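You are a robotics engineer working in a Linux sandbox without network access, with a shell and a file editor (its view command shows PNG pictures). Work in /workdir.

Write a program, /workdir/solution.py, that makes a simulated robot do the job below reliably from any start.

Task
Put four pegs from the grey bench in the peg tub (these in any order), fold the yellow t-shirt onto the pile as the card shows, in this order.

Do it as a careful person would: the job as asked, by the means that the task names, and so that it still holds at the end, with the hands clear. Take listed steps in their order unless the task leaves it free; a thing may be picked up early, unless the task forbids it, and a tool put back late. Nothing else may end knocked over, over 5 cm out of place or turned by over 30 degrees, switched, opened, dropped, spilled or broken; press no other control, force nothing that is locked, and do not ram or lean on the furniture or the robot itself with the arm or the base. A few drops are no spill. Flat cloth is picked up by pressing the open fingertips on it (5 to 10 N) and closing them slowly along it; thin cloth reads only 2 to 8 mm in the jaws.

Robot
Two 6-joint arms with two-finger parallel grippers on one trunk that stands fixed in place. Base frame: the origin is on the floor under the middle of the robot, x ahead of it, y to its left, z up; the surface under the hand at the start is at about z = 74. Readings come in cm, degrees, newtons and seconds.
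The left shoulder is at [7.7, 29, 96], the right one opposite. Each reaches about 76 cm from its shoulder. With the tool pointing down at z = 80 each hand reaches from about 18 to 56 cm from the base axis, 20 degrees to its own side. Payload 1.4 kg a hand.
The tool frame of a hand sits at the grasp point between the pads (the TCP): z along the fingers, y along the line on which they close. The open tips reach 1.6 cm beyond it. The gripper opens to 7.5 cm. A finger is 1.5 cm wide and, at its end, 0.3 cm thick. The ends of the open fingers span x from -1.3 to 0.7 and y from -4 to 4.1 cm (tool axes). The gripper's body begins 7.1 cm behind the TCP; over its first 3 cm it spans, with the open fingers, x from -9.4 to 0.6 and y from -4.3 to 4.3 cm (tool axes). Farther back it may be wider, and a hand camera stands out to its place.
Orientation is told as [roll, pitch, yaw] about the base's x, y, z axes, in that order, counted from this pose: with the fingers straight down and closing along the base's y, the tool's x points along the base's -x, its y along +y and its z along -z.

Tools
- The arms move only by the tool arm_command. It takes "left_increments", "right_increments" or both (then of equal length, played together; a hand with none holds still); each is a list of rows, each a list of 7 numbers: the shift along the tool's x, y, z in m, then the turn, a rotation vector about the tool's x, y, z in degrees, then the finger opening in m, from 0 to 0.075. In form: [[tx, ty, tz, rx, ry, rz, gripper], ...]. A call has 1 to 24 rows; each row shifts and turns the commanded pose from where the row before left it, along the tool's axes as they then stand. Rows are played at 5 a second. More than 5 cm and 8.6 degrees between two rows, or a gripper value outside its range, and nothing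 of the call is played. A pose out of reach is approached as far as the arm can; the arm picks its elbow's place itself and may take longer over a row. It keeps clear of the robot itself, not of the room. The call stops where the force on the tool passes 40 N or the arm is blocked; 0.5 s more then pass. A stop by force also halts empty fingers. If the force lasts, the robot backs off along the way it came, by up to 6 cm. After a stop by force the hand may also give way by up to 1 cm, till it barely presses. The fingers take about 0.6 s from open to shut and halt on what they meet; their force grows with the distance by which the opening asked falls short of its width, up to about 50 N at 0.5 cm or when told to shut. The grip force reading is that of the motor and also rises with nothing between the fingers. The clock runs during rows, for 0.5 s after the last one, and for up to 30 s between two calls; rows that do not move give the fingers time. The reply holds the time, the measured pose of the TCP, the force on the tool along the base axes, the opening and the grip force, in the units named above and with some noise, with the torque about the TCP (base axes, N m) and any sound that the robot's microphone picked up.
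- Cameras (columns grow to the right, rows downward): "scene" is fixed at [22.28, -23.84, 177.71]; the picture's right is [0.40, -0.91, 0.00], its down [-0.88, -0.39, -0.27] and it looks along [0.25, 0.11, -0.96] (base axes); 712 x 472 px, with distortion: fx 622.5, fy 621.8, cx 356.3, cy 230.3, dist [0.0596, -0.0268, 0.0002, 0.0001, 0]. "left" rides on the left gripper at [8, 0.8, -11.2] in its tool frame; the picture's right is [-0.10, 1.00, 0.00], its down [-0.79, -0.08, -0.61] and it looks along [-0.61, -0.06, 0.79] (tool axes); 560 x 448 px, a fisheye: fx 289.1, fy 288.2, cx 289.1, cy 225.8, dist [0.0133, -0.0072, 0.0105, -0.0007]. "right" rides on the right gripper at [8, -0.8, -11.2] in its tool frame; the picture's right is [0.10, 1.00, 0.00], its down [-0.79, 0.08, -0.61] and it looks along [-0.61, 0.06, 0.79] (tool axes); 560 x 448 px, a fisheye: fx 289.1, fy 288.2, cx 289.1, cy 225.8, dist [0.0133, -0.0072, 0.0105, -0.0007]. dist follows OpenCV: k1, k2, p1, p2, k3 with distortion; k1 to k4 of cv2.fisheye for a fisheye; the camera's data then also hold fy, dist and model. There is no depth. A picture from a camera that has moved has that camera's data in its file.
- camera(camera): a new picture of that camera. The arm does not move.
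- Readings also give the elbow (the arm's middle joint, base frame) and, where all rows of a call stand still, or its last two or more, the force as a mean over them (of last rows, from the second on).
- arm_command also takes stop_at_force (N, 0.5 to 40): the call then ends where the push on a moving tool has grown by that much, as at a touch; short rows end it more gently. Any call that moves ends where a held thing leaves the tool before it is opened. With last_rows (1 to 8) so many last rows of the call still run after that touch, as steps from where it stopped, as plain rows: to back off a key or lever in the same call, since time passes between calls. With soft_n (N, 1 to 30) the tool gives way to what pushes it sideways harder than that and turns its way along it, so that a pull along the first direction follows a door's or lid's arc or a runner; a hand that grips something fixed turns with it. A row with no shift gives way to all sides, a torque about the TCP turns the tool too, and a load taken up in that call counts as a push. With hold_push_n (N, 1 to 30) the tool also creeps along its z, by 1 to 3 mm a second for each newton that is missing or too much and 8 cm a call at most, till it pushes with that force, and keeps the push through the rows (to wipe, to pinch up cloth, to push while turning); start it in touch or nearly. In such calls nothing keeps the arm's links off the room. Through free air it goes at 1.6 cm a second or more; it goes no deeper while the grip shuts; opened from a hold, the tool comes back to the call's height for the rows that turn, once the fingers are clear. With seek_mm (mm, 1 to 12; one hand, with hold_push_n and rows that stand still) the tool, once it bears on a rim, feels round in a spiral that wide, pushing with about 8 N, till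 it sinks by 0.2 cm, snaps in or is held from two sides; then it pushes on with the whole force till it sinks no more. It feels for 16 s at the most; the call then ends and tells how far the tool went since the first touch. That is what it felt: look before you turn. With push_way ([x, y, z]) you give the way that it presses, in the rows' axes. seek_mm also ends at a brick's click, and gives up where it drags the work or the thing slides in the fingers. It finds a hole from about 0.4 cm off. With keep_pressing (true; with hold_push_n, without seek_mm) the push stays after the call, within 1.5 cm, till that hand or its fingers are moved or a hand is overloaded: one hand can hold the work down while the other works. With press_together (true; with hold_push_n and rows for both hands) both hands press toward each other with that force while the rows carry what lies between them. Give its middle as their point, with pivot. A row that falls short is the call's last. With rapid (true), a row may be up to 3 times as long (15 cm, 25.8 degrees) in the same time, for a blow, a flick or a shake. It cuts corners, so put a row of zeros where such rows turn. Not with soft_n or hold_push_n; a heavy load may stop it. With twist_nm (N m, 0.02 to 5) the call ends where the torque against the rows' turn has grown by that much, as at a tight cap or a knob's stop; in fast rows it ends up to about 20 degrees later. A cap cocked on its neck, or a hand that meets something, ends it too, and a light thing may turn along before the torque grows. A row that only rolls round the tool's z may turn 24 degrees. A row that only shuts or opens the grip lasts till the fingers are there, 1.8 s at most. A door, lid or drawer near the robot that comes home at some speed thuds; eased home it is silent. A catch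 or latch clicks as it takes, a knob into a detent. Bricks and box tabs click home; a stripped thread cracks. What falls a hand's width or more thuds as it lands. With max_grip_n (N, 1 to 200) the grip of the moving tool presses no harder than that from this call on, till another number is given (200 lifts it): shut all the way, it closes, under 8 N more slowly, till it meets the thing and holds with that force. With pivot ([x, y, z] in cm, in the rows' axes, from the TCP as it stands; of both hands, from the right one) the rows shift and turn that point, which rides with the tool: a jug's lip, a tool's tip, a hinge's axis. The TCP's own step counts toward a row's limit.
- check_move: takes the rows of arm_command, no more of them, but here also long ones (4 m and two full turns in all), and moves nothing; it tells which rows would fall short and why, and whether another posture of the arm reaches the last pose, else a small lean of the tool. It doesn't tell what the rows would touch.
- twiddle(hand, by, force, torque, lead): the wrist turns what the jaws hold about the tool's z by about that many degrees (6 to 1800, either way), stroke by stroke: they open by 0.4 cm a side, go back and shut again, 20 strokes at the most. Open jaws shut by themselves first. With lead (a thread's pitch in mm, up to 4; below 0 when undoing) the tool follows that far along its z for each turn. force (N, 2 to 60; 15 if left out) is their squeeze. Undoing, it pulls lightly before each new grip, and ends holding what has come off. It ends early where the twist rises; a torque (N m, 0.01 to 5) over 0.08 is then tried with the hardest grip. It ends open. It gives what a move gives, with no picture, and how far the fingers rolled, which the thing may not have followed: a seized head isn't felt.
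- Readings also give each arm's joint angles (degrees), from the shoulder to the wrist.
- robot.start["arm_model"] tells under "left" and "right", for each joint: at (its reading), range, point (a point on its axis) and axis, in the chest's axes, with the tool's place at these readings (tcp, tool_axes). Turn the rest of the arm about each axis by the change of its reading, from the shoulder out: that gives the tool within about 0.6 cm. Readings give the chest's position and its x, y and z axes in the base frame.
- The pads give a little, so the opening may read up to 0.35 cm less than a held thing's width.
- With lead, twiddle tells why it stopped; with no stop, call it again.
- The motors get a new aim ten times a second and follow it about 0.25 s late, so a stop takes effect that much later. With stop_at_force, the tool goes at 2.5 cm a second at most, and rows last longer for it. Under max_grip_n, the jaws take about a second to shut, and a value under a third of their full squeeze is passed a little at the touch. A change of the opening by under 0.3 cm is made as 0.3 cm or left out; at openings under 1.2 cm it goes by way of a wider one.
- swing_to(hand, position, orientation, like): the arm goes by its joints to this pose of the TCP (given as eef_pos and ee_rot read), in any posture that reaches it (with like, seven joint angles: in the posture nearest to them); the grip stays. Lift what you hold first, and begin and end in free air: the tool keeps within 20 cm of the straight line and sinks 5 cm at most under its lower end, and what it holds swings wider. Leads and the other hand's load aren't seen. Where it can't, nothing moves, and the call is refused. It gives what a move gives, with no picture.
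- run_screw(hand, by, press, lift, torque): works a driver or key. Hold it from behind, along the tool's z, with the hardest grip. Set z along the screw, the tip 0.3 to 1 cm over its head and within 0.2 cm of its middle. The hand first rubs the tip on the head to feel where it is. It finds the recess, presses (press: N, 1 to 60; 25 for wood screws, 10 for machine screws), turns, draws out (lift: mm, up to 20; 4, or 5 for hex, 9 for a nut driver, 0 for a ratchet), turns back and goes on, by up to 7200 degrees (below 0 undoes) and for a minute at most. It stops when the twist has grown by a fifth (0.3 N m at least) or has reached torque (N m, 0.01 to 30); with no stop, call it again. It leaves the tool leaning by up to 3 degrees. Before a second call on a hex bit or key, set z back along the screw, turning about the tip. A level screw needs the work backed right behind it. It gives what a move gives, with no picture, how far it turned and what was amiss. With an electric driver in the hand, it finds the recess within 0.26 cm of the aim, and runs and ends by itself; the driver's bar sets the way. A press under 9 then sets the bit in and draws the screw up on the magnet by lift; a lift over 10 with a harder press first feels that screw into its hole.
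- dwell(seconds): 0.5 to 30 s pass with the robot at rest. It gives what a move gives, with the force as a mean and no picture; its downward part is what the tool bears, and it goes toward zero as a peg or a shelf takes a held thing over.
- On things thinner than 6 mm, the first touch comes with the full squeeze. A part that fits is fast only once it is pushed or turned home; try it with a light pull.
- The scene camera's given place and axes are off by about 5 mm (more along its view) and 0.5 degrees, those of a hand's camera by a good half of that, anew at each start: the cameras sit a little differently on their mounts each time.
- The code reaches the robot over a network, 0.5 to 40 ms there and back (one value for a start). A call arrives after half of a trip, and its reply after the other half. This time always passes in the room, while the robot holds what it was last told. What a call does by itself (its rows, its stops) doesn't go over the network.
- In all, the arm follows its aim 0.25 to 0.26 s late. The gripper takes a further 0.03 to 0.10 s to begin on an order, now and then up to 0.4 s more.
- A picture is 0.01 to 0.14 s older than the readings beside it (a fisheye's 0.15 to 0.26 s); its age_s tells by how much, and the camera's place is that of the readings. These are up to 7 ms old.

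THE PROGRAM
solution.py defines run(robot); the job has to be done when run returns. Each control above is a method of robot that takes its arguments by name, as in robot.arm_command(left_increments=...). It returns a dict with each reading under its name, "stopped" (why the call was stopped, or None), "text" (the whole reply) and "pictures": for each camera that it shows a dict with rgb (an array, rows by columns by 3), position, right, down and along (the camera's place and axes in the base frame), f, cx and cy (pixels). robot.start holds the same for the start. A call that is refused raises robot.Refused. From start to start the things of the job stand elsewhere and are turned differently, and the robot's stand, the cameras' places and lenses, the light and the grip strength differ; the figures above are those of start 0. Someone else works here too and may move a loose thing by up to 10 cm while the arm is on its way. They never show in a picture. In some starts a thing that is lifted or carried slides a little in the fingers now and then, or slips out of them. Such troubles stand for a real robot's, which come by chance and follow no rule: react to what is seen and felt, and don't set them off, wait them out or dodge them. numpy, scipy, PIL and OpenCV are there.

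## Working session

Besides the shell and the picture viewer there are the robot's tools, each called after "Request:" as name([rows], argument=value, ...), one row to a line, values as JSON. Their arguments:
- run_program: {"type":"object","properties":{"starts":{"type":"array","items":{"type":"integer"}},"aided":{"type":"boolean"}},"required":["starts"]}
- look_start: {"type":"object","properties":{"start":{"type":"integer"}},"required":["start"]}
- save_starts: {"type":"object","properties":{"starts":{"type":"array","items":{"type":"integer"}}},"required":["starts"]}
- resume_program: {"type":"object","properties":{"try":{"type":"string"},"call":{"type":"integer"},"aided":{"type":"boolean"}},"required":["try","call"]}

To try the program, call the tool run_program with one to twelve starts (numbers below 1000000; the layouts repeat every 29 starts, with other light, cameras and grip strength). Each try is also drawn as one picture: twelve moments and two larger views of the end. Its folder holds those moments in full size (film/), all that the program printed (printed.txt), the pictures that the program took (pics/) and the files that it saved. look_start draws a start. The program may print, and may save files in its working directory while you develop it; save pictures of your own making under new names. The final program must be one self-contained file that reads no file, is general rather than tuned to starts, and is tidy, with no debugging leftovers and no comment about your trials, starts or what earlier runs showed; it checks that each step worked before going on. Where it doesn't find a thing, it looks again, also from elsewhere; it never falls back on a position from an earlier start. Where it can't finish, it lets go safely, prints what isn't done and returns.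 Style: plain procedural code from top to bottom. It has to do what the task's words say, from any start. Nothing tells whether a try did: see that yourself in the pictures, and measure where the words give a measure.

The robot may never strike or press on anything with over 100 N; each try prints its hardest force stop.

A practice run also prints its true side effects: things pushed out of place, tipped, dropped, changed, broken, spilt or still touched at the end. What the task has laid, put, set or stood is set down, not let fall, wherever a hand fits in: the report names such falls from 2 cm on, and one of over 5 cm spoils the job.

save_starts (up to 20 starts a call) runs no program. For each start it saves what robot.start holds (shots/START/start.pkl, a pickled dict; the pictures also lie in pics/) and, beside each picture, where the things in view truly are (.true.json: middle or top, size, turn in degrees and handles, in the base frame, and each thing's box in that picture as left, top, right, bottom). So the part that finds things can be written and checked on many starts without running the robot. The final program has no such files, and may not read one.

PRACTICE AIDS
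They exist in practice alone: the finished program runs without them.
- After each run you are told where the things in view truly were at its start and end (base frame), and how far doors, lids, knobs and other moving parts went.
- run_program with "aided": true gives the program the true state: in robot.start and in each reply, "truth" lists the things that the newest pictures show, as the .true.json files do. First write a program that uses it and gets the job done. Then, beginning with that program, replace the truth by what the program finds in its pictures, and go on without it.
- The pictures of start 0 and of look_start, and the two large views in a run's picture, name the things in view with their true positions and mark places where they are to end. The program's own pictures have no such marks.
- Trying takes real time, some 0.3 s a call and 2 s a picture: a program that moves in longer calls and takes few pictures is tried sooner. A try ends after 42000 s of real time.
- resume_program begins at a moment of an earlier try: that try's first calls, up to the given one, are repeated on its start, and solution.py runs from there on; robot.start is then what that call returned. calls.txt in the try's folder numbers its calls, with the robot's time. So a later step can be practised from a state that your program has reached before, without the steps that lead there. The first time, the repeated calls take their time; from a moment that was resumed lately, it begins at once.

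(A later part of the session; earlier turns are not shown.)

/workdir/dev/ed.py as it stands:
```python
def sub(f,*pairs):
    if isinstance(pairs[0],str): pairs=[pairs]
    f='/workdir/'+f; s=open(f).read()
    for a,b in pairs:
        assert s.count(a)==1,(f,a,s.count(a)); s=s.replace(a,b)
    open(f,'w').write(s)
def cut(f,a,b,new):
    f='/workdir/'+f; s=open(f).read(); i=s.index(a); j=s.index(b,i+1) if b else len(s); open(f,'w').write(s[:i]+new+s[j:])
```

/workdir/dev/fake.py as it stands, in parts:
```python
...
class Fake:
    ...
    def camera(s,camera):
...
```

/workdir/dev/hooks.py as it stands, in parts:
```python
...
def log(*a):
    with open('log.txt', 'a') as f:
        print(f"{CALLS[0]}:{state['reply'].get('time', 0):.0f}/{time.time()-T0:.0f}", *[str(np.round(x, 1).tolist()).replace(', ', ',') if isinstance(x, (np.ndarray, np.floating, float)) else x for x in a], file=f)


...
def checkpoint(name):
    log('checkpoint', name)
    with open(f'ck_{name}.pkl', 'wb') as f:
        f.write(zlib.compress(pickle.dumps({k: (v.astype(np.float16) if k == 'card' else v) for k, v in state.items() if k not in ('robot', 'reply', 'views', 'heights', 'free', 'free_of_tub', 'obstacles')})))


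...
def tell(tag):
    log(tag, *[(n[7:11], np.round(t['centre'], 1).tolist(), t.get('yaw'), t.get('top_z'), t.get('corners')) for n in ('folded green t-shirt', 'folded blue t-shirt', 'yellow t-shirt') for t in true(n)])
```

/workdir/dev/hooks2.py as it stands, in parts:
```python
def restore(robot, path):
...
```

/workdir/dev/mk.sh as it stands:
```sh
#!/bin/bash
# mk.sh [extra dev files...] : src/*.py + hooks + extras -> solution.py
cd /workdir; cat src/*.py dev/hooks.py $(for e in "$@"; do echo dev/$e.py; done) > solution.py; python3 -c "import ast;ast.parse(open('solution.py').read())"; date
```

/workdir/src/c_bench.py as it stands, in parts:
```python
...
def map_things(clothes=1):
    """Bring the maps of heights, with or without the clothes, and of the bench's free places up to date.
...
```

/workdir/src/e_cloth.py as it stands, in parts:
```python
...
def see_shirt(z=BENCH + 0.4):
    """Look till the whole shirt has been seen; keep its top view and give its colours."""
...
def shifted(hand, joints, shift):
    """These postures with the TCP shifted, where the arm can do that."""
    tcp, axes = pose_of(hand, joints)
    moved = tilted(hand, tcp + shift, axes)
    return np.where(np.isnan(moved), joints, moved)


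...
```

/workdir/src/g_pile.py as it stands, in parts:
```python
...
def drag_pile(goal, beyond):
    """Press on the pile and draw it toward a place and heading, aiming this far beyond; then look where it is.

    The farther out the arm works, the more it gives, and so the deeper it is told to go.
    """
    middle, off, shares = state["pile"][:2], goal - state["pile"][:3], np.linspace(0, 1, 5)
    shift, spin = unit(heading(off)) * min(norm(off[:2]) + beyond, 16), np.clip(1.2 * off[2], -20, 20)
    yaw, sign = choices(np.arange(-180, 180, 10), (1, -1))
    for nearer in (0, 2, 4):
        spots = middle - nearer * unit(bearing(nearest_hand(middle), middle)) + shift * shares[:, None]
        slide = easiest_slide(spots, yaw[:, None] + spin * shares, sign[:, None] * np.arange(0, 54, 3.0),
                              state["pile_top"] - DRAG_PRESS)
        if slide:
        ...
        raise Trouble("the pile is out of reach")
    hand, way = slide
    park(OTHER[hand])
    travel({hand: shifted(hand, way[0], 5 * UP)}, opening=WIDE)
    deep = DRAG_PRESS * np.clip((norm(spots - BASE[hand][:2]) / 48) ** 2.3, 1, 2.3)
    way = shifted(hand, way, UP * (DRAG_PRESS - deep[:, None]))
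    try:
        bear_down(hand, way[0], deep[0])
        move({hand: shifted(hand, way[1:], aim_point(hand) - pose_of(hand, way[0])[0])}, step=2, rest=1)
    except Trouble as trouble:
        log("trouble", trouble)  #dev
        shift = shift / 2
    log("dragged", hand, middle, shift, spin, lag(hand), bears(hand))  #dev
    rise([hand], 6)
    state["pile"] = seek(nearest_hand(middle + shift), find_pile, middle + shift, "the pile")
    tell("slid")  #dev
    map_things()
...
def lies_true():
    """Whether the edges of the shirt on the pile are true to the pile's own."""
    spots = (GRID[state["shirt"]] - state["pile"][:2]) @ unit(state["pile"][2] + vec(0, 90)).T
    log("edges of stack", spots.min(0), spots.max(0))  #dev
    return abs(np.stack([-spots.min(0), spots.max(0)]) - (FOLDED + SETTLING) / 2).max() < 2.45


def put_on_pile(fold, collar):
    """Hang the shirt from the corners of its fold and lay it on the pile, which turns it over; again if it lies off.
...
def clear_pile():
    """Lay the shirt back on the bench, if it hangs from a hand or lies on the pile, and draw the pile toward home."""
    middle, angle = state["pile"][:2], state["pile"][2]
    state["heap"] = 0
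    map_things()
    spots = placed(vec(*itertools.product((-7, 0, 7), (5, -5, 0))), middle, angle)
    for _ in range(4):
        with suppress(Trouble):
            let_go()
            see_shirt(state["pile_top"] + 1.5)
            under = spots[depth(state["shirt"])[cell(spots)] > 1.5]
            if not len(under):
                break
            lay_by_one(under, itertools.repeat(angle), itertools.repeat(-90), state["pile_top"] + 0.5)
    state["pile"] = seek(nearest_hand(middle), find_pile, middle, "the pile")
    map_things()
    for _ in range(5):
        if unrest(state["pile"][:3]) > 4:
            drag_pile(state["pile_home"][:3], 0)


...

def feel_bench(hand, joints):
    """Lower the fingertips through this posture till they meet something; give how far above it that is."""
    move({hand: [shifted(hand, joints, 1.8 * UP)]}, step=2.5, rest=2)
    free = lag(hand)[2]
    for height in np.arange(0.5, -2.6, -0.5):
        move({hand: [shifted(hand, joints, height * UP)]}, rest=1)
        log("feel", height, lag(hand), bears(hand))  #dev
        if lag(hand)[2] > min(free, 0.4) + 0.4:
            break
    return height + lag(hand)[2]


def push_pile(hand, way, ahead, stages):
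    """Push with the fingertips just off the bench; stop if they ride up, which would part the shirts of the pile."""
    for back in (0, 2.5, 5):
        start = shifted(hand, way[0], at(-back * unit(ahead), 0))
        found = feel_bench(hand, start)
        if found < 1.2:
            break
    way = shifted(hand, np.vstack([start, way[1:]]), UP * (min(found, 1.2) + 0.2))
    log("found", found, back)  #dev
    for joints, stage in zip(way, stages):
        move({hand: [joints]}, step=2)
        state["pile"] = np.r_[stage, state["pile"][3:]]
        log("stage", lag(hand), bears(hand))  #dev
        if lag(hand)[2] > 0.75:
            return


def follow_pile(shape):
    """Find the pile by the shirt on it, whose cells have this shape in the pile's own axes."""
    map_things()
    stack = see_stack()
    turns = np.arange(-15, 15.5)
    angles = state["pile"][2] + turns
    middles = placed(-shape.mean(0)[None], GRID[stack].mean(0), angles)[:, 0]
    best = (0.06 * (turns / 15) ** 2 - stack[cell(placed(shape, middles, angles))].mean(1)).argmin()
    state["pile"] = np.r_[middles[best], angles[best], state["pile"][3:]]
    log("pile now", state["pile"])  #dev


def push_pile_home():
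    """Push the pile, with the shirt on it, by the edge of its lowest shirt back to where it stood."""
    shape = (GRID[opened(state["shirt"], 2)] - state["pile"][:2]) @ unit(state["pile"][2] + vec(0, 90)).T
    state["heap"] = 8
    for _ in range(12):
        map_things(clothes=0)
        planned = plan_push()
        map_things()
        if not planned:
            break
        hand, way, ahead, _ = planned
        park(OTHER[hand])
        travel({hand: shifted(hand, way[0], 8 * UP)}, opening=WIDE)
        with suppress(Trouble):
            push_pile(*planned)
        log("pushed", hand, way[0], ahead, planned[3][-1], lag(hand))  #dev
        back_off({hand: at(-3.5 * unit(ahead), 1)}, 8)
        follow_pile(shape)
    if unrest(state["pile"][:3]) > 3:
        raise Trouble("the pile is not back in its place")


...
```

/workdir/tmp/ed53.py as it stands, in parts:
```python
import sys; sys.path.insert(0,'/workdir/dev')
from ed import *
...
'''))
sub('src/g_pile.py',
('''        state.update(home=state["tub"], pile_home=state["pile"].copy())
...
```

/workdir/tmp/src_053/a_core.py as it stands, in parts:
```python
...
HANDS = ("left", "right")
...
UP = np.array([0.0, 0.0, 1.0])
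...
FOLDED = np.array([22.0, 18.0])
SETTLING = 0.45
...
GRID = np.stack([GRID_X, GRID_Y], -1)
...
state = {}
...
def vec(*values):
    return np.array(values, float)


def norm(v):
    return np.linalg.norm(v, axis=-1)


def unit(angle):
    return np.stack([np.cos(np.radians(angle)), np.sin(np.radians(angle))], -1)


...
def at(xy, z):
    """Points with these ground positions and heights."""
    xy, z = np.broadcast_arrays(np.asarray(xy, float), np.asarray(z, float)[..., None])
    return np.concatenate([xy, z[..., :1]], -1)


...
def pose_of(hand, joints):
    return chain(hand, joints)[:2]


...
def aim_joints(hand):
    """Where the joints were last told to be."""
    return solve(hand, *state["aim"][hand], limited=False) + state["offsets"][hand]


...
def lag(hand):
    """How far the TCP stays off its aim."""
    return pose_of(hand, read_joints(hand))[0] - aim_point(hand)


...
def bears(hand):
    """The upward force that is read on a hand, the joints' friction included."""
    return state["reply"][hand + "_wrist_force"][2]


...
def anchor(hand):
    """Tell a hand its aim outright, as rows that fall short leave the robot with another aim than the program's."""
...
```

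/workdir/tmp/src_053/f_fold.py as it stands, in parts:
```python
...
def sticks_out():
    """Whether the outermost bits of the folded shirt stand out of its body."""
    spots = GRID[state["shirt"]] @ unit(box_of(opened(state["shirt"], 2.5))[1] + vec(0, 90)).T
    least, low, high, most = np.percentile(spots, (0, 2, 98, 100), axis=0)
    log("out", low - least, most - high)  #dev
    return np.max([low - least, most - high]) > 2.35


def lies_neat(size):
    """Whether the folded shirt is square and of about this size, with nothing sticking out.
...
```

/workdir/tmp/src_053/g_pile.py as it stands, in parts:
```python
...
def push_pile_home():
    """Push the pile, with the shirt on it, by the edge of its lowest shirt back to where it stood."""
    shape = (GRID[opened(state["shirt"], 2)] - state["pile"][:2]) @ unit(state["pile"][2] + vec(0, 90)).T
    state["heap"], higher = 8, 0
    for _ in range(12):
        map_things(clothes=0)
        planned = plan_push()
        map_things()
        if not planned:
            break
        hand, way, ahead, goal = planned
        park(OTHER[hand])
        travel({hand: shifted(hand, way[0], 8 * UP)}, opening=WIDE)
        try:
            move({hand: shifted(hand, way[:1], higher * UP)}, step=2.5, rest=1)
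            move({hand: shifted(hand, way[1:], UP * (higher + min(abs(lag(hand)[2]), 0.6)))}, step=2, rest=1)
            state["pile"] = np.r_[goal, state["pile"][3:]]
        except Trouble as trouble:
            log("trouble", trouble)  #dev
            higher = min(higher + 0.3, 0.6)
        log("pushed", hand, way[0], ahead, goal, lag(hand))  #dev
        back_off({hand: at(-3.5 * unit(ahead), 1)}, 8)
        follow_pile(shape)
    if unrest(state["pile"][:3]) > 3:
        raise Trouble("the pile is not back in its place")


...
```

```bash
cd /workdir && python3 - <<'E'
import sys; sys.path.insert(0,'/workdir/dev')
from ed import *
cut('src/g_pile.py','def feel_bench','def follow_pile','''def feel_bench(hand, joints):
    """Lower the fingertips through this posture till they meet something; give how far above it that is."""
    move({hand: [shifted(hand, joints, 1.8 * UP)]}, step=2.5, rest=2)
    sag, friction = min(lag(hand)[2], 0.4), bears(hand)
    for height in np.arange(0.6, -2.6, -0.4):
        move({hand: [shifted(hand, joints, height * UP)]}, rest=1)
        log("feel", height, lag(hand), bears(hand))  #dev
        if lag(hand)[2] > sag + 0.4 or bears(hand) > max(friction, 0) + 8:
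            break
    return height + lag(hand)[2]


def push_pile(hand, way, ahead, stages, higher):
    """Push with the fingertips just off the bench; stop if they ride up, which would part the shirts of the pile."""
    for back in (0, 2.5, 5):
        start = shifted(hand, way[0], at(-back * unit(ahead), 0))
        found = feel_bench(hand, start)
        if found < 1.2:
            break
    way = shifted(hand, np.vstack([start, way[1:]]), UP * (min(found, 1.2) + 0.3 + higher))
    log("found", found, back)  #dev
    for joints, stage in zip(way, stages):
        move({hand: [joints]}, step=2)
        state["pile"] = np.r_[stage, state["pile"][3:]]
        log("stage", lag(hand), bears(hand))  #dev
        if lag(hand)[2] > 0.75:
            return


''')
sub('src/g_pile.py',('''    state["heap"] = 8
    for _ in range(12):''','''    state["heap"], higher = 8, 0
    for _ in range(12):'''),('''        with suppress(Trouble):
            push_pile(*planned)
''','''        try:
            push_pile(*planned, higher)
            higher = 0
        except Trouble:
            higher = min(higher + 0.3, 0.6)
'''))
E
cat > dev/p3.py <<'E'


def run(robot):
    restore(robot, '/workdir/runs/053_start273/ck_pegs.pkl')
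    try:
        for h in HANDS: anchor(h)
        log(state['pile'])
        state['pile'][:3] = 57.7, -56.5, -2.7
        state['shirt'] = norm(GRID - (57.7, -5.9)) < 8
        map_things()
        global move
        real = move
        def staged(*legs, **k):
            if k.get('step') == 2 and len(legs[0]['right']) == 4 and STAGED:
                log('posture', legs[0]['right'][0], legs[0]['right'][-1], pose_of('right', legs[0]['right'][0])[1][:, 1:].T)
                for j in legs[0]['right']:
                    real({'right': [j]}, step=2)
                    log('stage', lag('right'), bears('right'), vec(*state['reply']['right_wrist_force']))
                    r = state['robot'].camera(camera='scene'); state['truth'] = r['truth']; tell('mid')
            else:
                real(*legs, **k)
        move = staged
        drag_pile(vec(47, -33, 20), 1.8)
    except Exception:
        log(traceback.format_exc())
STAGED = 1
E
dev/mk.sh hooks2 p3
```

```text
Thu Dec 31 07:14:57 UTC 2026
```

Request:
resume_program(try="054_start273", call=235, aided=true)

```text
start 273: the program ran to its end; ended at 352 s after 19 calls; force stops 0; side effects: wash pile was pushed out of place; picture: runs/055_start273/film.png
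truly, at the start (base frame, cm): peg middle [41.0, -2.9, 74.8], turned 29.0 degrees; peg tub middle [68.2, 3.5, 76.3], turned -162.0 degrees; peg middle [46.5, -10.3, 74.8], turned 172.0 degrees; peg middle [42.1, 7.0, 74.8], turned 8.0 degrees; peg middle [45.5, 14.6, 74.8], turned -25.0 degrees; yellow t-shirt middle [53.2, -33.0, 76.2], its own corners (two of the hem, then the upper outer ends) [[47.9, -34.6, 74.3], [53.7, -32.4, 74.2], [55.7, -39.5, 74.1], [50.3, -21.0, 74.2]], the middle of its top edge [58.2, -30.0, 74.2], 22% lying open
truly, at the end (base frame, cm): peg middle [67.0, 34.5, 75.2], turned -9.0 degrees; peg tub middle [67.1, 32.8, 76.3], turned -157.0 degrees; peg middle [67.3, 31.9, 75.2], turned -12.0 degrees; peg middle [66.6, 34.4, 76.8], turned -176.0 degrees; peg middle [66.5, 31.5, 76.8], turned -20.0 degrees; yellow t-shirt middle [57.7, -5.9, 75.7], its own corners (two of the hem, then the upper outer ends) [[53.2, -12.4, 74.5], [52.8, -4.9, 75.1], [51.9, 0.8, 74.1], [43.6, -4.1, 74.1]], the middle of its top edge [52.1, 6.6, 74.2], 29% lying open; folded green t-shirt middle [53.2, -44.4, 77.1], turned -76.0 degrees; folded blue t-shirt middle [53.5, -44.7, 75.0], turned -79.0 degrees
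```

```bash
cd /workdir; cat runs/055_start273/log.txt | sed -E 's/\(.t-sh.*//; s/, None\)/)/g' | cut -c1-260
```

```text
1:336/357 resync stopped in row 1 (left hand): the force on the tool changed by as much as was asked; the commanded pose now lies on the row's line, as far along as the tool got
1:336/357 lag [0.0,0.0,0.0] [0.0,0.0,0.0]
2:337/357 anchor left False [-0.0,0.0,-0.0]
3:338/358 anchor right False [0.0,0.0,-0.0]
3:338/358 [58.1,-56.4,-2.5,20.8,17.3]
5:343/361 free [0.0,0.1,0.1] 2.0
6:344/363 press [0.3,-0.1,0.9,1.6,9.6]
7:345/364 press [0.3,-0.1,1.3,1.6,15.1]
7:345/364 posture [-24.5,68.2,45.8,48.0,90.1,0.4] [-14.4,67.1,47.9,65.0,90.0,-4.4] [[0.4,0.9,0.0],[0.3,-0.1,-1.0]]
8:346/366 stage [2.1,-1.9,1.3] 10.8 [-2.3,-3.3,10.8]
9:346/366 mid ('gree', [57.8, -56.6, 76.8], -94.0, None) ('blue', [57.6, -57.8, 75.0], -97.0, None) 
10:346/368 stage [2.5,-1.6,1.2] 11.6 [-1.3,-2.5,11.6]
11:346/368 mid ('gree', [56.7, -52.5, 76.8], -89.0, None) ('blue', [56.7, -53.4, 75.0], -91.0, None) 
12:348/370 stage [2.9,-1.8,1.1] 13.9 [6.0,-6.6,13.9]
13:348/370 mid ('gree', [55.6, -49.0, 76.8], -84.0, None) ('blue', [55.9, -49.5, 75.0], -86.0, None) 
14:348/372 stage [3.0,-1.7,1.1] 17.2 [5.6,-8.1,17.2]
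15:348/373 mid ('gree', [54.2, -45.2, 76.8], -79.0, None) ('blue', [54.4, -45.5, 75.0], -82.0, None) 
15:348/373 dragged right [57.7,-56.5] [-6.6,14.6] 20.0 [3.0,-1.7,1.1] 17.2
19:352/377 pile [53.6,-43.1] 16.4 21.2 17.5
19:352/377 slid ('gree', [53.2, -44.4, 77.1], -76.0, None) ('blue', [53.5, -44.7, 75.0], -79.0, None) 
```

```bash
cd /workdir && sed -i 's/^STAGED = 1/STAGED = 0/' dev/p3.py && dev/mk.sh hooks2 p3
```

```text
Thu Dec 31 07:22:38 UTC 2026
```

Request:
resume_program(try="054_start273", call=235, aided=true)

```text
start 273: the program ran to its end; ended at 351 s after 12 calls; force stops 0; side effects: wash pile was pushed out of place; picture: runs/056_start273/film.png
truly, at the start (base frame, cm): peg middle [41.0, -2.9, 74.8], turned 29.0 degrees; peg tub middle [68.2, 3.5, 76.3], turned -162.0 degrees; peg middle [46.5, -10.3, 74.8], turned 172.0 degrees; peg middle [42.1, 7.0, 74.8], turned 8.0 degrees; peg middle [45.5, 14.6, 74.8], turned -25.0 degrees; yellow t-shirt middle [53.2, -33.0, 76.2], its own corners (two of the hem, then the upper outer ends) [[47.9, -34.6, 74.3], [53.7, -32.4, 74.2], [55.7, -39.5, 74.1], [50.3, -21.0, 74.2]], the middle of its top edge [58.2, -30.0, 74.2], 22% lying open
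truly, at the end (base frame, cm): peg middle [67.0, 34.5, 75.2], turned -9.0 degrees; peg tub middle [67.1, 32.8, 76.3], turned -157.0 degrees; peg middle [67.3, 31.9, 75.2], turned -12.0 degrees; peg middle [66.6, 34.4, 76.8], turned -176.0 degrees; peg middle [66.5, 31.5, 76.8], turned -20.0 degrees; yellow t-shirt middle [57.7, -5.9, 75.7], its own corners (two of the hem, then the upper outer ends) [[53.2, -12.4, 74.5], [52.8, -4.9, 75.1], [51.9, 0.8, 74.1], [43.6, -4.1, 74.1]], the middle of its top edge [52.1, 6.6, 74.2], 29% lying open; folded green t-shirt middle [53.4, -44.6, 77.1], turned -77.0 degrees; folded blue t-shirt middle [54.5, -46.5, 75.0], turned -81.0 degrees
```

```bash
cd /workdir; cat runs/056_start273/log.txt | sed -E 's/\(.t-sh.*//; s/, None\)/)/g' | cut -c1-260 | tail -6
```

```text
5:343/6 free [0.1,0.1,0.2] 1.8
6:344/8 press [0.3,-0.1,0.9,1.6,10.1]
7:345/9 press [0.3,-0.1,1.3,1.6,16.7]
8:347/14 dragged right [57.7,-56.5] [-6.6,14.6] 20.0 [3.0,-1.9,1.1] 16.1
12:351/19 pile [53.8,-43.4] 16.7 21.5 17.6
12:351/19 slid ('gree', [53.4, -44.6, 77.1], -77.0, None) ('blue', [54.5, -46.5, 75.0], -81.0, None) 
```

```bash
cd /workdir && python3 - <<'E'
s=open('dev/p3.py').read()
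s=s.replace("""            if k.get('step') == 2 and len(legs[0]['right']) == 4 and STAGED:""","""            drag = k.get('step') == 2 and len(legs[0]['right']) == 4
            if drag:
                real({'right': [shifted('right', aim_joints('right'), UP * LIGHT)]}, rest=1); log('light', lag('right'), bears('right'))
                legs = [{'right': shifted('right', legs[0]['right'], UP * LIGHT)}]; k['step'] = STEP
            if drag and STAGED:""").replace("real({'right': [j]}, step=2)","real({'right': [j]}, step=STEP)").replace("r = state['robot'].camera(camera='scene'); state['truth'] = r['truth']; tell('mid')","pass")
s=s.replace("STAGED = 0","STAGED, LIGHT, STEP = 0, 0.3, 2")
open('dev/p3.py','w').write(s)
E
dev/mk.sh hooks2 p3
```

```text
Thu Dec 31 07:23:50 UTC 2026
```

Request:
resume_program(try="054_start273", call=235, aided=true)

```text
start 273: the program ran to its end; ended at 351 s after 13 calls; force stops 0; side effects: wash pile was pushed out of place; picture: runs/057_start273/film.png
truly, at the start (base frame, cm): peg middle [41.0, -2.9, 74.8], turned 29.0 degrees; peg tub middle [68.2, 3.5, 76.3], turned -162.0 degrees; peg middle [46.5, -10.3, 74.8], turned 172.0 degrees; peg middle [42.1, 7.0, 74.8], turned 8.0 degrees; peg middle [45.5, 14.6, 74.8], turned -25.0 degrees; yellow t-shirt middle [53.2, -33.0, 76.2], its own corners (two of the hem, then the upper outer ends) [[47.9, -34.6, 74.3], [53.7, -32.4, 74.2], [55.7, -39.5, 74.1], [50.3, -21.0, 74.2]], the middle of its top edge [58.2, -30.0, 74.2], 22% lying open
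truly, at the end (base frame, cm): peg middle [67.0, 34.5, 75.2], turned -9.0 degrees; peg tub middle [67.1, 32.8, 76.3], turned -157.0 degrees; peg middle [67.3, 31.9, 75.2], turned -12.0 degrees; peg middle [66.6, 34.4, 76.8], turned -176.0 degrees; peg middle [66.5, 31.5, 76.8], turned -20.0 degrees; yellow t-shirt middle [57.7, -5.9, 75.7], its own corners (two of the hem, then the upper outer ends) [[53.2, -12.4, 74.5], [52.8, -4.9, 75.1], [51.9, 0.8, 74.1], [43.6, -4.1, 74.1]], the middle of its top edge [52.1, 6.6, 74.2], 29% lying open; folded green t-shirt middle [53.1, -44.6, 77.1], turned -76.0 degrees; folded blue t-shirt middle [54.1, -46.4, 75.0], turned -81.0 degrees
```

```bash
cd /workdir && sed -i 's/^STAGED, .*/STAGED, LIGHT, STEP = 1, 0.3, 2/' dev/p3.py && dev/mk.sh hooks2 p3
```

```text
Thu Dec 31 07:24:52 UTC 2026
```

Request:
resume_program(try="054_start273", call=235, aided=true)

```text
start 273: the program ran to its end; ended at 353 s after 16 calls; force stops 0; side effects: wash pile was pushed out of place; picture: runs/058_start273/film.png
truly, at the start (base frame, cm): peg middle [41.0, -2.9, 74.8], turned 29.0 degrees; peg tub middle [68.2, 3.5, 76.3], turned -162.0 degrees; peg middle [46.5, -10.3, 74.8], turned 172.0 degrees; peg middle [42.1, 7.0, 74.8], turned 8.0 degrees; peg middle [45.5, 14.6, 74.8], turned -25.0 degrees; yellow t-shirt middle [53.2, -33.0, 76.2], its own corners (two of the hem, then the upper outer ends) [[47.9, -34.6, 74.3], [53.7, -32.4, 74.2], [55.7, -39.5, 74.1], [50.3, -21.0, 74.2]], the middle of its top edge [58.2, -30.0, 74.2], 22% lying open
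truly, at the end (base frame, cm): peg middle [67.0, 34.5, 75.2], turned -9.0 degrees; peg tub middle [67.1, 32.8, 76.3], turned -157.0 degrees; peg middle [67.3, 31.9, 75.2], turned -12.0 degrees; peg middle [66.6, 34.4, 76.8], turned -176.0 degrees; peg middle [66.5, 31.5, 76.8], turned -20.0 degrees; yellow t-shirt middle [57.7, -5.9, 75.7], its own corners (two of the hem, then the upper outer ends) [[53.2, -12.4, 74.5], [52.8, -4.9, 75.1], [51.9, 0.8, 74.1], [43.6, -4.1, 74.1]], the middle of its top edge [52.1, 6.6, 74.2], 29% lying open; folded green t-shirt middle [53.2, -44.4, 77.1], turned -74.0 degrees; folded blue t-shirt middle [53.4, -44.7, 75.0], turned -77.0 degrees
```

```bash
cd /workdir && sed -i 's/^STAGED, .*/STAGED, LIGHT, STEP = 0, 0.3, 0.8/' dev/p3.py && dev/mk.sh hooks2 p3
```

```text
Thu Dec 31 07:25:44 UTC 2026
```

Request:
resume_program(try="054_start273", call=235, aided=true)

```text
start 273: the program ran to its end; ended at 354 s after 13 calls; force stops 0; side effects: wash pile was pushed out of place; picture: runs/059_start273/film.png
truly, at the start (base frame, cm): peg middle [41.0, -2.9, 74.8], turned 29.0 degrees; peg tub middle [68.2, 3.5, 76.3], turned -162.0 degrees; peg middle [46.5, -10.3, 74.8], turned 172.0 degrees; peg middle [42.1, 7.0, 74.8], turned 8.0 degrees; peg middle [45.5, 14.6, 74.8], turned -25.0 degrees; yellow t-shirt middle [53.2, -33.0, 76.2], its own corners (two of the hem, then the upper outer ends) [[47.9, -34.6, 74.3], [53.7, -32.4, 74.2], [55.7, -39.5, 74.1], [50.3, -21.0, 74.2]], the middle of its top edge [58.2, -30.0, 74.2], 22% lying open
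truly, at the end (base frame, cm): peg middle [67.0, 34.5, 75.2], turned -9.0 degrees; peg tub middle [67.1, 32.8, 76.3], turned -157.0 degrees; peg middle [67.3, 31.9, 75.2], turned -12.0 degrees; peg middle [66.6, 34.4, 76.8], turned -176.0 degrees; peg middle [66.5, 31.5, 76.8], turned -20.0 degrees; yellow t-shirt middle [57.7, -5.9, 75.7], its own corners (two of the hem, then the upper outer ends) [[53.2, -12.4, 74.5], [52.8, -4.9, 75.1], [51.9, 0.8, 74.1], [43.6, -4.1, 74.1]], the middle of its top edge [52.1, 6.6, 74.2], 29% lying open; folded green t-shirt middle [52.4, -44.3, 77.1], turned -82.0 degrees; folded blue t-shirt middle [52.7, -44.7, 75.0], turned -85.0 degrees
```

```bash
cd /workdir; for r in 057 058 059; do echo == $r; cat runs/${r}_start273/log.txt | sed -E 's/\(.t-sh.*//; s/, None\)/)/g' | cut -c1-200 | grep -E "light|stage|dragged|slid"; done
```

```text
== 057
8:346/12 light [0.4,-0.1,1.1] 12.1
9:348/16 dragged right [57.7,-56.5] [-6.6,14.6] 20.0 [2.3,-1.5,0.9] 14.4
13:351/21 slid ('gree', [53.1, -44.6, 77.1], -76.0, None) ('blue', [54.1, -46.4, 75.0], -81.0, None) 
== 058
8:346/9 light [0.4,-0.1,1.1] 13.5
9:346/11 stage [1.9,-1.6,1.2] 7.4 [7.7,-6.6,7.4]
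10:348/13 stage [2.1,-1.5,1.1] 10.8 [7.1,-6.9,10.8]
11:348/14 stage [2.3,-1.5,1.0] 11.5 [7.2,-7.1,11.5]
12:349/16 stage [2.5,-1.5,0.9] 16.7 [6.9,-6.7,16.7]
12:349/16 dragged right [57.7,-56.5] [-6.6,14.6] 20.0 [2.5,-1.5,0.9] 16.7
16:353/21 slid ('gree', [53.2, -44.4, 77.1], -74.0, None) ('blue', [53.4, -44.7, 75.0], -77.0, None) 
== 059
8:346/10 light [0.4,-0.0,1.1] 13.2
9:350/17 dragged right [57.7,-56.5] [-6.6,14.6] 20.0 [2.1,-1.2,0.8] 12.2
13:354/21 slid ('gree', [52.4, -44.3, 77.1], -82.0, None) ('blue', [52.7, -44.7, 75.0], -85.0, None) 
```

```bash
cd /workdir && python3 - <<'E'
import sys; sys.path.insert(0,'/workdir/dev')
from ed import *
sub('src/g_pile.py',("pose_of(hand, way[0])[0])}, step=2, rest=1)","pose_of(hand, way[0])[0])}, step=0.8, rest=1)"),
("""    The farther out the arm works, the more it gives, and so the deeper it is told to go.
""","""    The farther out the arm works, the more it gives, and so the deeper it is told to go. It goes slowly, so that the
    top shirt does not slide on the lower one.
"""))
E
grep -n -E "checkpoint|packet|laid|off |verdict" runs/053_start270/log.txt | cut -c1-200 | head -30
```

```text
7:99:136/176 checkpoint known
29:207:294/345 checkpoint pegs
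82:364:575/1876 checkpoint flat
109:471:734/2274 checkpoint sides
116:494:778/2465 packet [45.2,1.7] 172.2 [[-8.8,-9.2,-9.8,-9.2,-9.0,-8.5,-8.2,4.0],[9.8,9.8,9.2,9.2,8.8,7.8,7.8,5.0]] [[0.0,0.0,0.0,0.0,0.5],[19.8,21.0,21.0,22.0,15.5]]
117:494:778/2465 checkpoint hem
136:518:818/2518 checkpoint docked
140:531:843/2793 laid [0.2,0.1,0.5] [0.7,-0.3,0.6] 0.6 0.6
143:545:862/3268 off [7.5,4.6] -25.6
144:545:862/3268 checkpoint pile
```

```bash
cd /workdir && cat > dev/p4.py <<'E'


def run(robot):
    restore(robot, '/workdir/runs/053_start270/ck_docked.pkl')
    try:
        for h in HANDS: anchor(h)
        put_on_pile(vec(45.2, 1.7), 172.2)
        log('neat', lies_true(), lies_neat(FOLDED + SETTLING))
        checkpoint('pile')
        if MODE == 'clear':
            clear_pile()
            see_shirt()
        else:
            push_pile_home()
            log('out', sticks_out())
        log('end', state['pile'], state['pile_home'])
    except Exception:
        log(traceback.format_exc())
MODE = 'clear'
E
dev/mk.sh hooks2 p4
```

```text
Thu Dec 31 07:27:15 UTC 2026
```

Request:
resume_program(try="053_start270", call=518, aided=true)

```text
start 270: the program ran to its end; ended at 958 s after 98 calls; force stops 0; side effects: none; picture: runs/060_start270/film.png
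truly, at the start (base frame, cm): peg middle [40.2, -1.7, 74.8], turned 25.0 degrees; peg tub middle [34.9, -12.8, 76.3], turned 95.0 degrees; peg middle [41.0, 19.5, 74.8], turned 12.0 degrees; peg middle [30.9, -0.5, 74.8], turned 15.0 degrees; peg middle [52.1, 11.6, 74.8], turned -124.0 degrees; yellow t-shirt middle [44.8, -33.7, 76.2], its own corners (two of the hem, then the upper outer ends) [[41.0, -37.7, 74.3], [45.0, -33.0, 74.2], [50.2, -38.2, 74.1], [36.5, -24.6, 74.2]], the middle of its top edge [47.8, -28.7, 74.2], 22% lying open; folded green t-shirt middle [45.1, -58.1, 77.1], turned -93.0 degrees; folded blue t-shirt middle [45.0, -59.2, 75.0], turned -96.0 degrees
truly, at the end (base frame, cm): peg middle [72.0, 28.3, 75.2], turned 116.0 degrees; peg tub middle [70.8, 27.5, 76.3], turned 89.0 degrees; peg middle [70.8, 27.1, 75.2], turned -64.0 degrees; peg middle [70.5, 27.6, 76.8], turned -70.0 degrees; peg middle [69.2, 26.6, 75.2], turned 117.0 degrees; yellow t-shirt middle [37.8, 16.1, 75.7], its own corners (two of the hem, then the upper outer ends) [[33.7, 3.0, 75.0], [37.3, -1.9, 75.0], [45.8, 5.1, 74.1], [37.0, 17.0, 74.1]], the middle of its top edge [42.7, 15.6, 74.4], 31% lying open; folded green t-shirt middle [44.3, -56.3, 77.1], turned -91.0 degrees; folded blue t-shirt middle [44.2, -57.3, 75.0], turned -94.0 degrees
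```

```bash
cd /workdir; cat runs/060_start270/log.txt | sed -E 's/, None\)/)/g' | cut -c1-260
```

```text
1:819/2161 resync stopped in row 1 (left hand): the force on the tool changed by as much as was asked; the commanded pose now lies on the row's line, as far along as the tool got
1:819/2161 lag [0.0,0.0,0.0] [0.0,0.0,0.0]
2:820/2161 anchor left False [-0.0,0.0,0.0]
3:820/2162 anchor right False [0.1,0.0,-0.0]
9:831/2171 shifts [-0.5,0.0,0.0] [-0.5,0.5,0.0]
11:833/2184 press [0.0,-0.1,0.3,0.6,6.4] [0.1,0.2,0.6,0.6,11.3]
12:834/2201 shut 0.6 0.6
16:844/2368 laid [0.5,-0.2,0.6] [0.7,0.0,0.6] 0.5 0.6
27:861/2423 seen 1 area 371 0.3 82.0
27:861/2423 stack ('gree', [44.7, -30.1, 77.1], -97.0, None) ('blue', [44.4, -31.6, 75.0], -100.0, None) ('t-sh', [43.4, -28.3, 79.5], None, 82.0, [[55.0, -21.0, 78.1], [34.0, -19.5, 79.7], [33.7, -37.4, 80.2], [53.9, -38.1, 78.7]])
27:861/2423 off [-0.5,1.3] 5.9
27:861/2423 edges of stack [-11.3,-8.6] [11.0,10.7]
27:861/2423 neat [21.7,18.6] 92.1
27:861/2423 out [1.1,0.7] [0.6,0.8]
27:861/2423 neat True True
27:861/2423 checkpoint pile
38:872/2433 seen 2 area 372 0.3 82.0
38:872/2433 strip right [31.5,24.8] -60.0 60.0 3.5
41:875/2436 shifts [0.0,0.2,0.0]
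43:877/2457 press [-0.1,0.1,0.7,0.4,21.5]
44:878/2470 press [-0.1,0.1,0.4,0.4,15.4]
45:880/2507 shut 0.3
61:907/2644 seen 3 area 301 0.3 78.9
68:917/2653 pile [42.4,-31.3] 170.5 21.2 18.1
70:920/2655 free [0.1,-0.0,0.2] 2.6
71:921/2657 press [0.1,-0.0,0.4,0.6,7.3]
72:922/2659 deeper [0.1,-0.1,0.5] 7.8
73:923/2661 deeper [0.1,0.0,0.7] 12.0
74:928/2670 dragged right [42.7,-31.4] [-0.7,-16.0] 5.9 [-0.7,1.4,0.7] 11.4
81:934/2678 pile [41.0,-45.8] 175.1 21.1 17.9
81:934/2678 slid ('gree', [44.0, -44.3, 77.1], -92.0, None) ('blue', [43.8, -45.4, 75.0], -95.0, None) ('t-sh', [37.8, 16.1, 75.7], None, 78.9, [[51.3, 16.7, 75.2], [32.6, 28.9, 75.8], [29.6, 24.8, 75.0], [37.3, -1.9, 75.0]])
83:938/2680 free [-0.0,0.1,0.1] 1.8
84:939/2682 press [0.1,0.1,0.4,0.7,7.0]
85:940/2683 deeper [0.1,0.0,0.6] 9.3
86:941/2686 deeper [0.1,-0.0,0.7] 11.3
87:946/2693 dragged right [41.3,-45.8] [0.2,-13.8] 0.4 [-0.6,1.5,0.9] 8.6
94:952/2701 pile [40.8,-58.0] 178.2 21.4 17.7
94:952/2701 slid ('gree', [44.3, -56.3, 77.1], -91.0, None) ('blue', [44.2, -57.3, 75.0], -94.0, None) ('t-sh', [37.8, 16.1, 75.7], None, 78.9, [[51.3, 16.7, 75.2], [32.6, 28.9, 75.8], [29.6, 24.8, 75.0], [37.3, -1.9, 75.0]])
98:958/2707 seen 4 area 392 0.3 78.9
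98:958/2707 end [41.1,-58.0,-1.8,21.4,17.7] [41.5,-59.6,-4.6,21.2,17.7]
```

```bash
cd /workdir && sed -i 's/^LIMIT = .*/LIMIT = 11000/; s/^FORCE = .*/FORCE = 0/' dev/hooks.py && sed -i '/FORCE and attempt == 1/d; /camera(camera="scene")  #dev/d' src/g_pile.py && rm -rf tmp/src_061 && cp -r src tmp/src_061 && dev/mk.sh && grep -n "truth" solution.py | cut -c1-160; df -h /workdir | tail -1
```

```text
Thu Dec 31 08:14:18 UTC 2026
515:    state["truth"] = reply.get("truth")  #dev
522:    state.setdefault("views", []).append(dict(view, rgb=None, truth=state["truth"], ncall=CALLS[0]))  #dev
2346:    return [t for t in state.get('truth') or state['reply'].get('truth') or [] if t['name'] == name]
/dev/vda        252G   11G   71G  13% /
```

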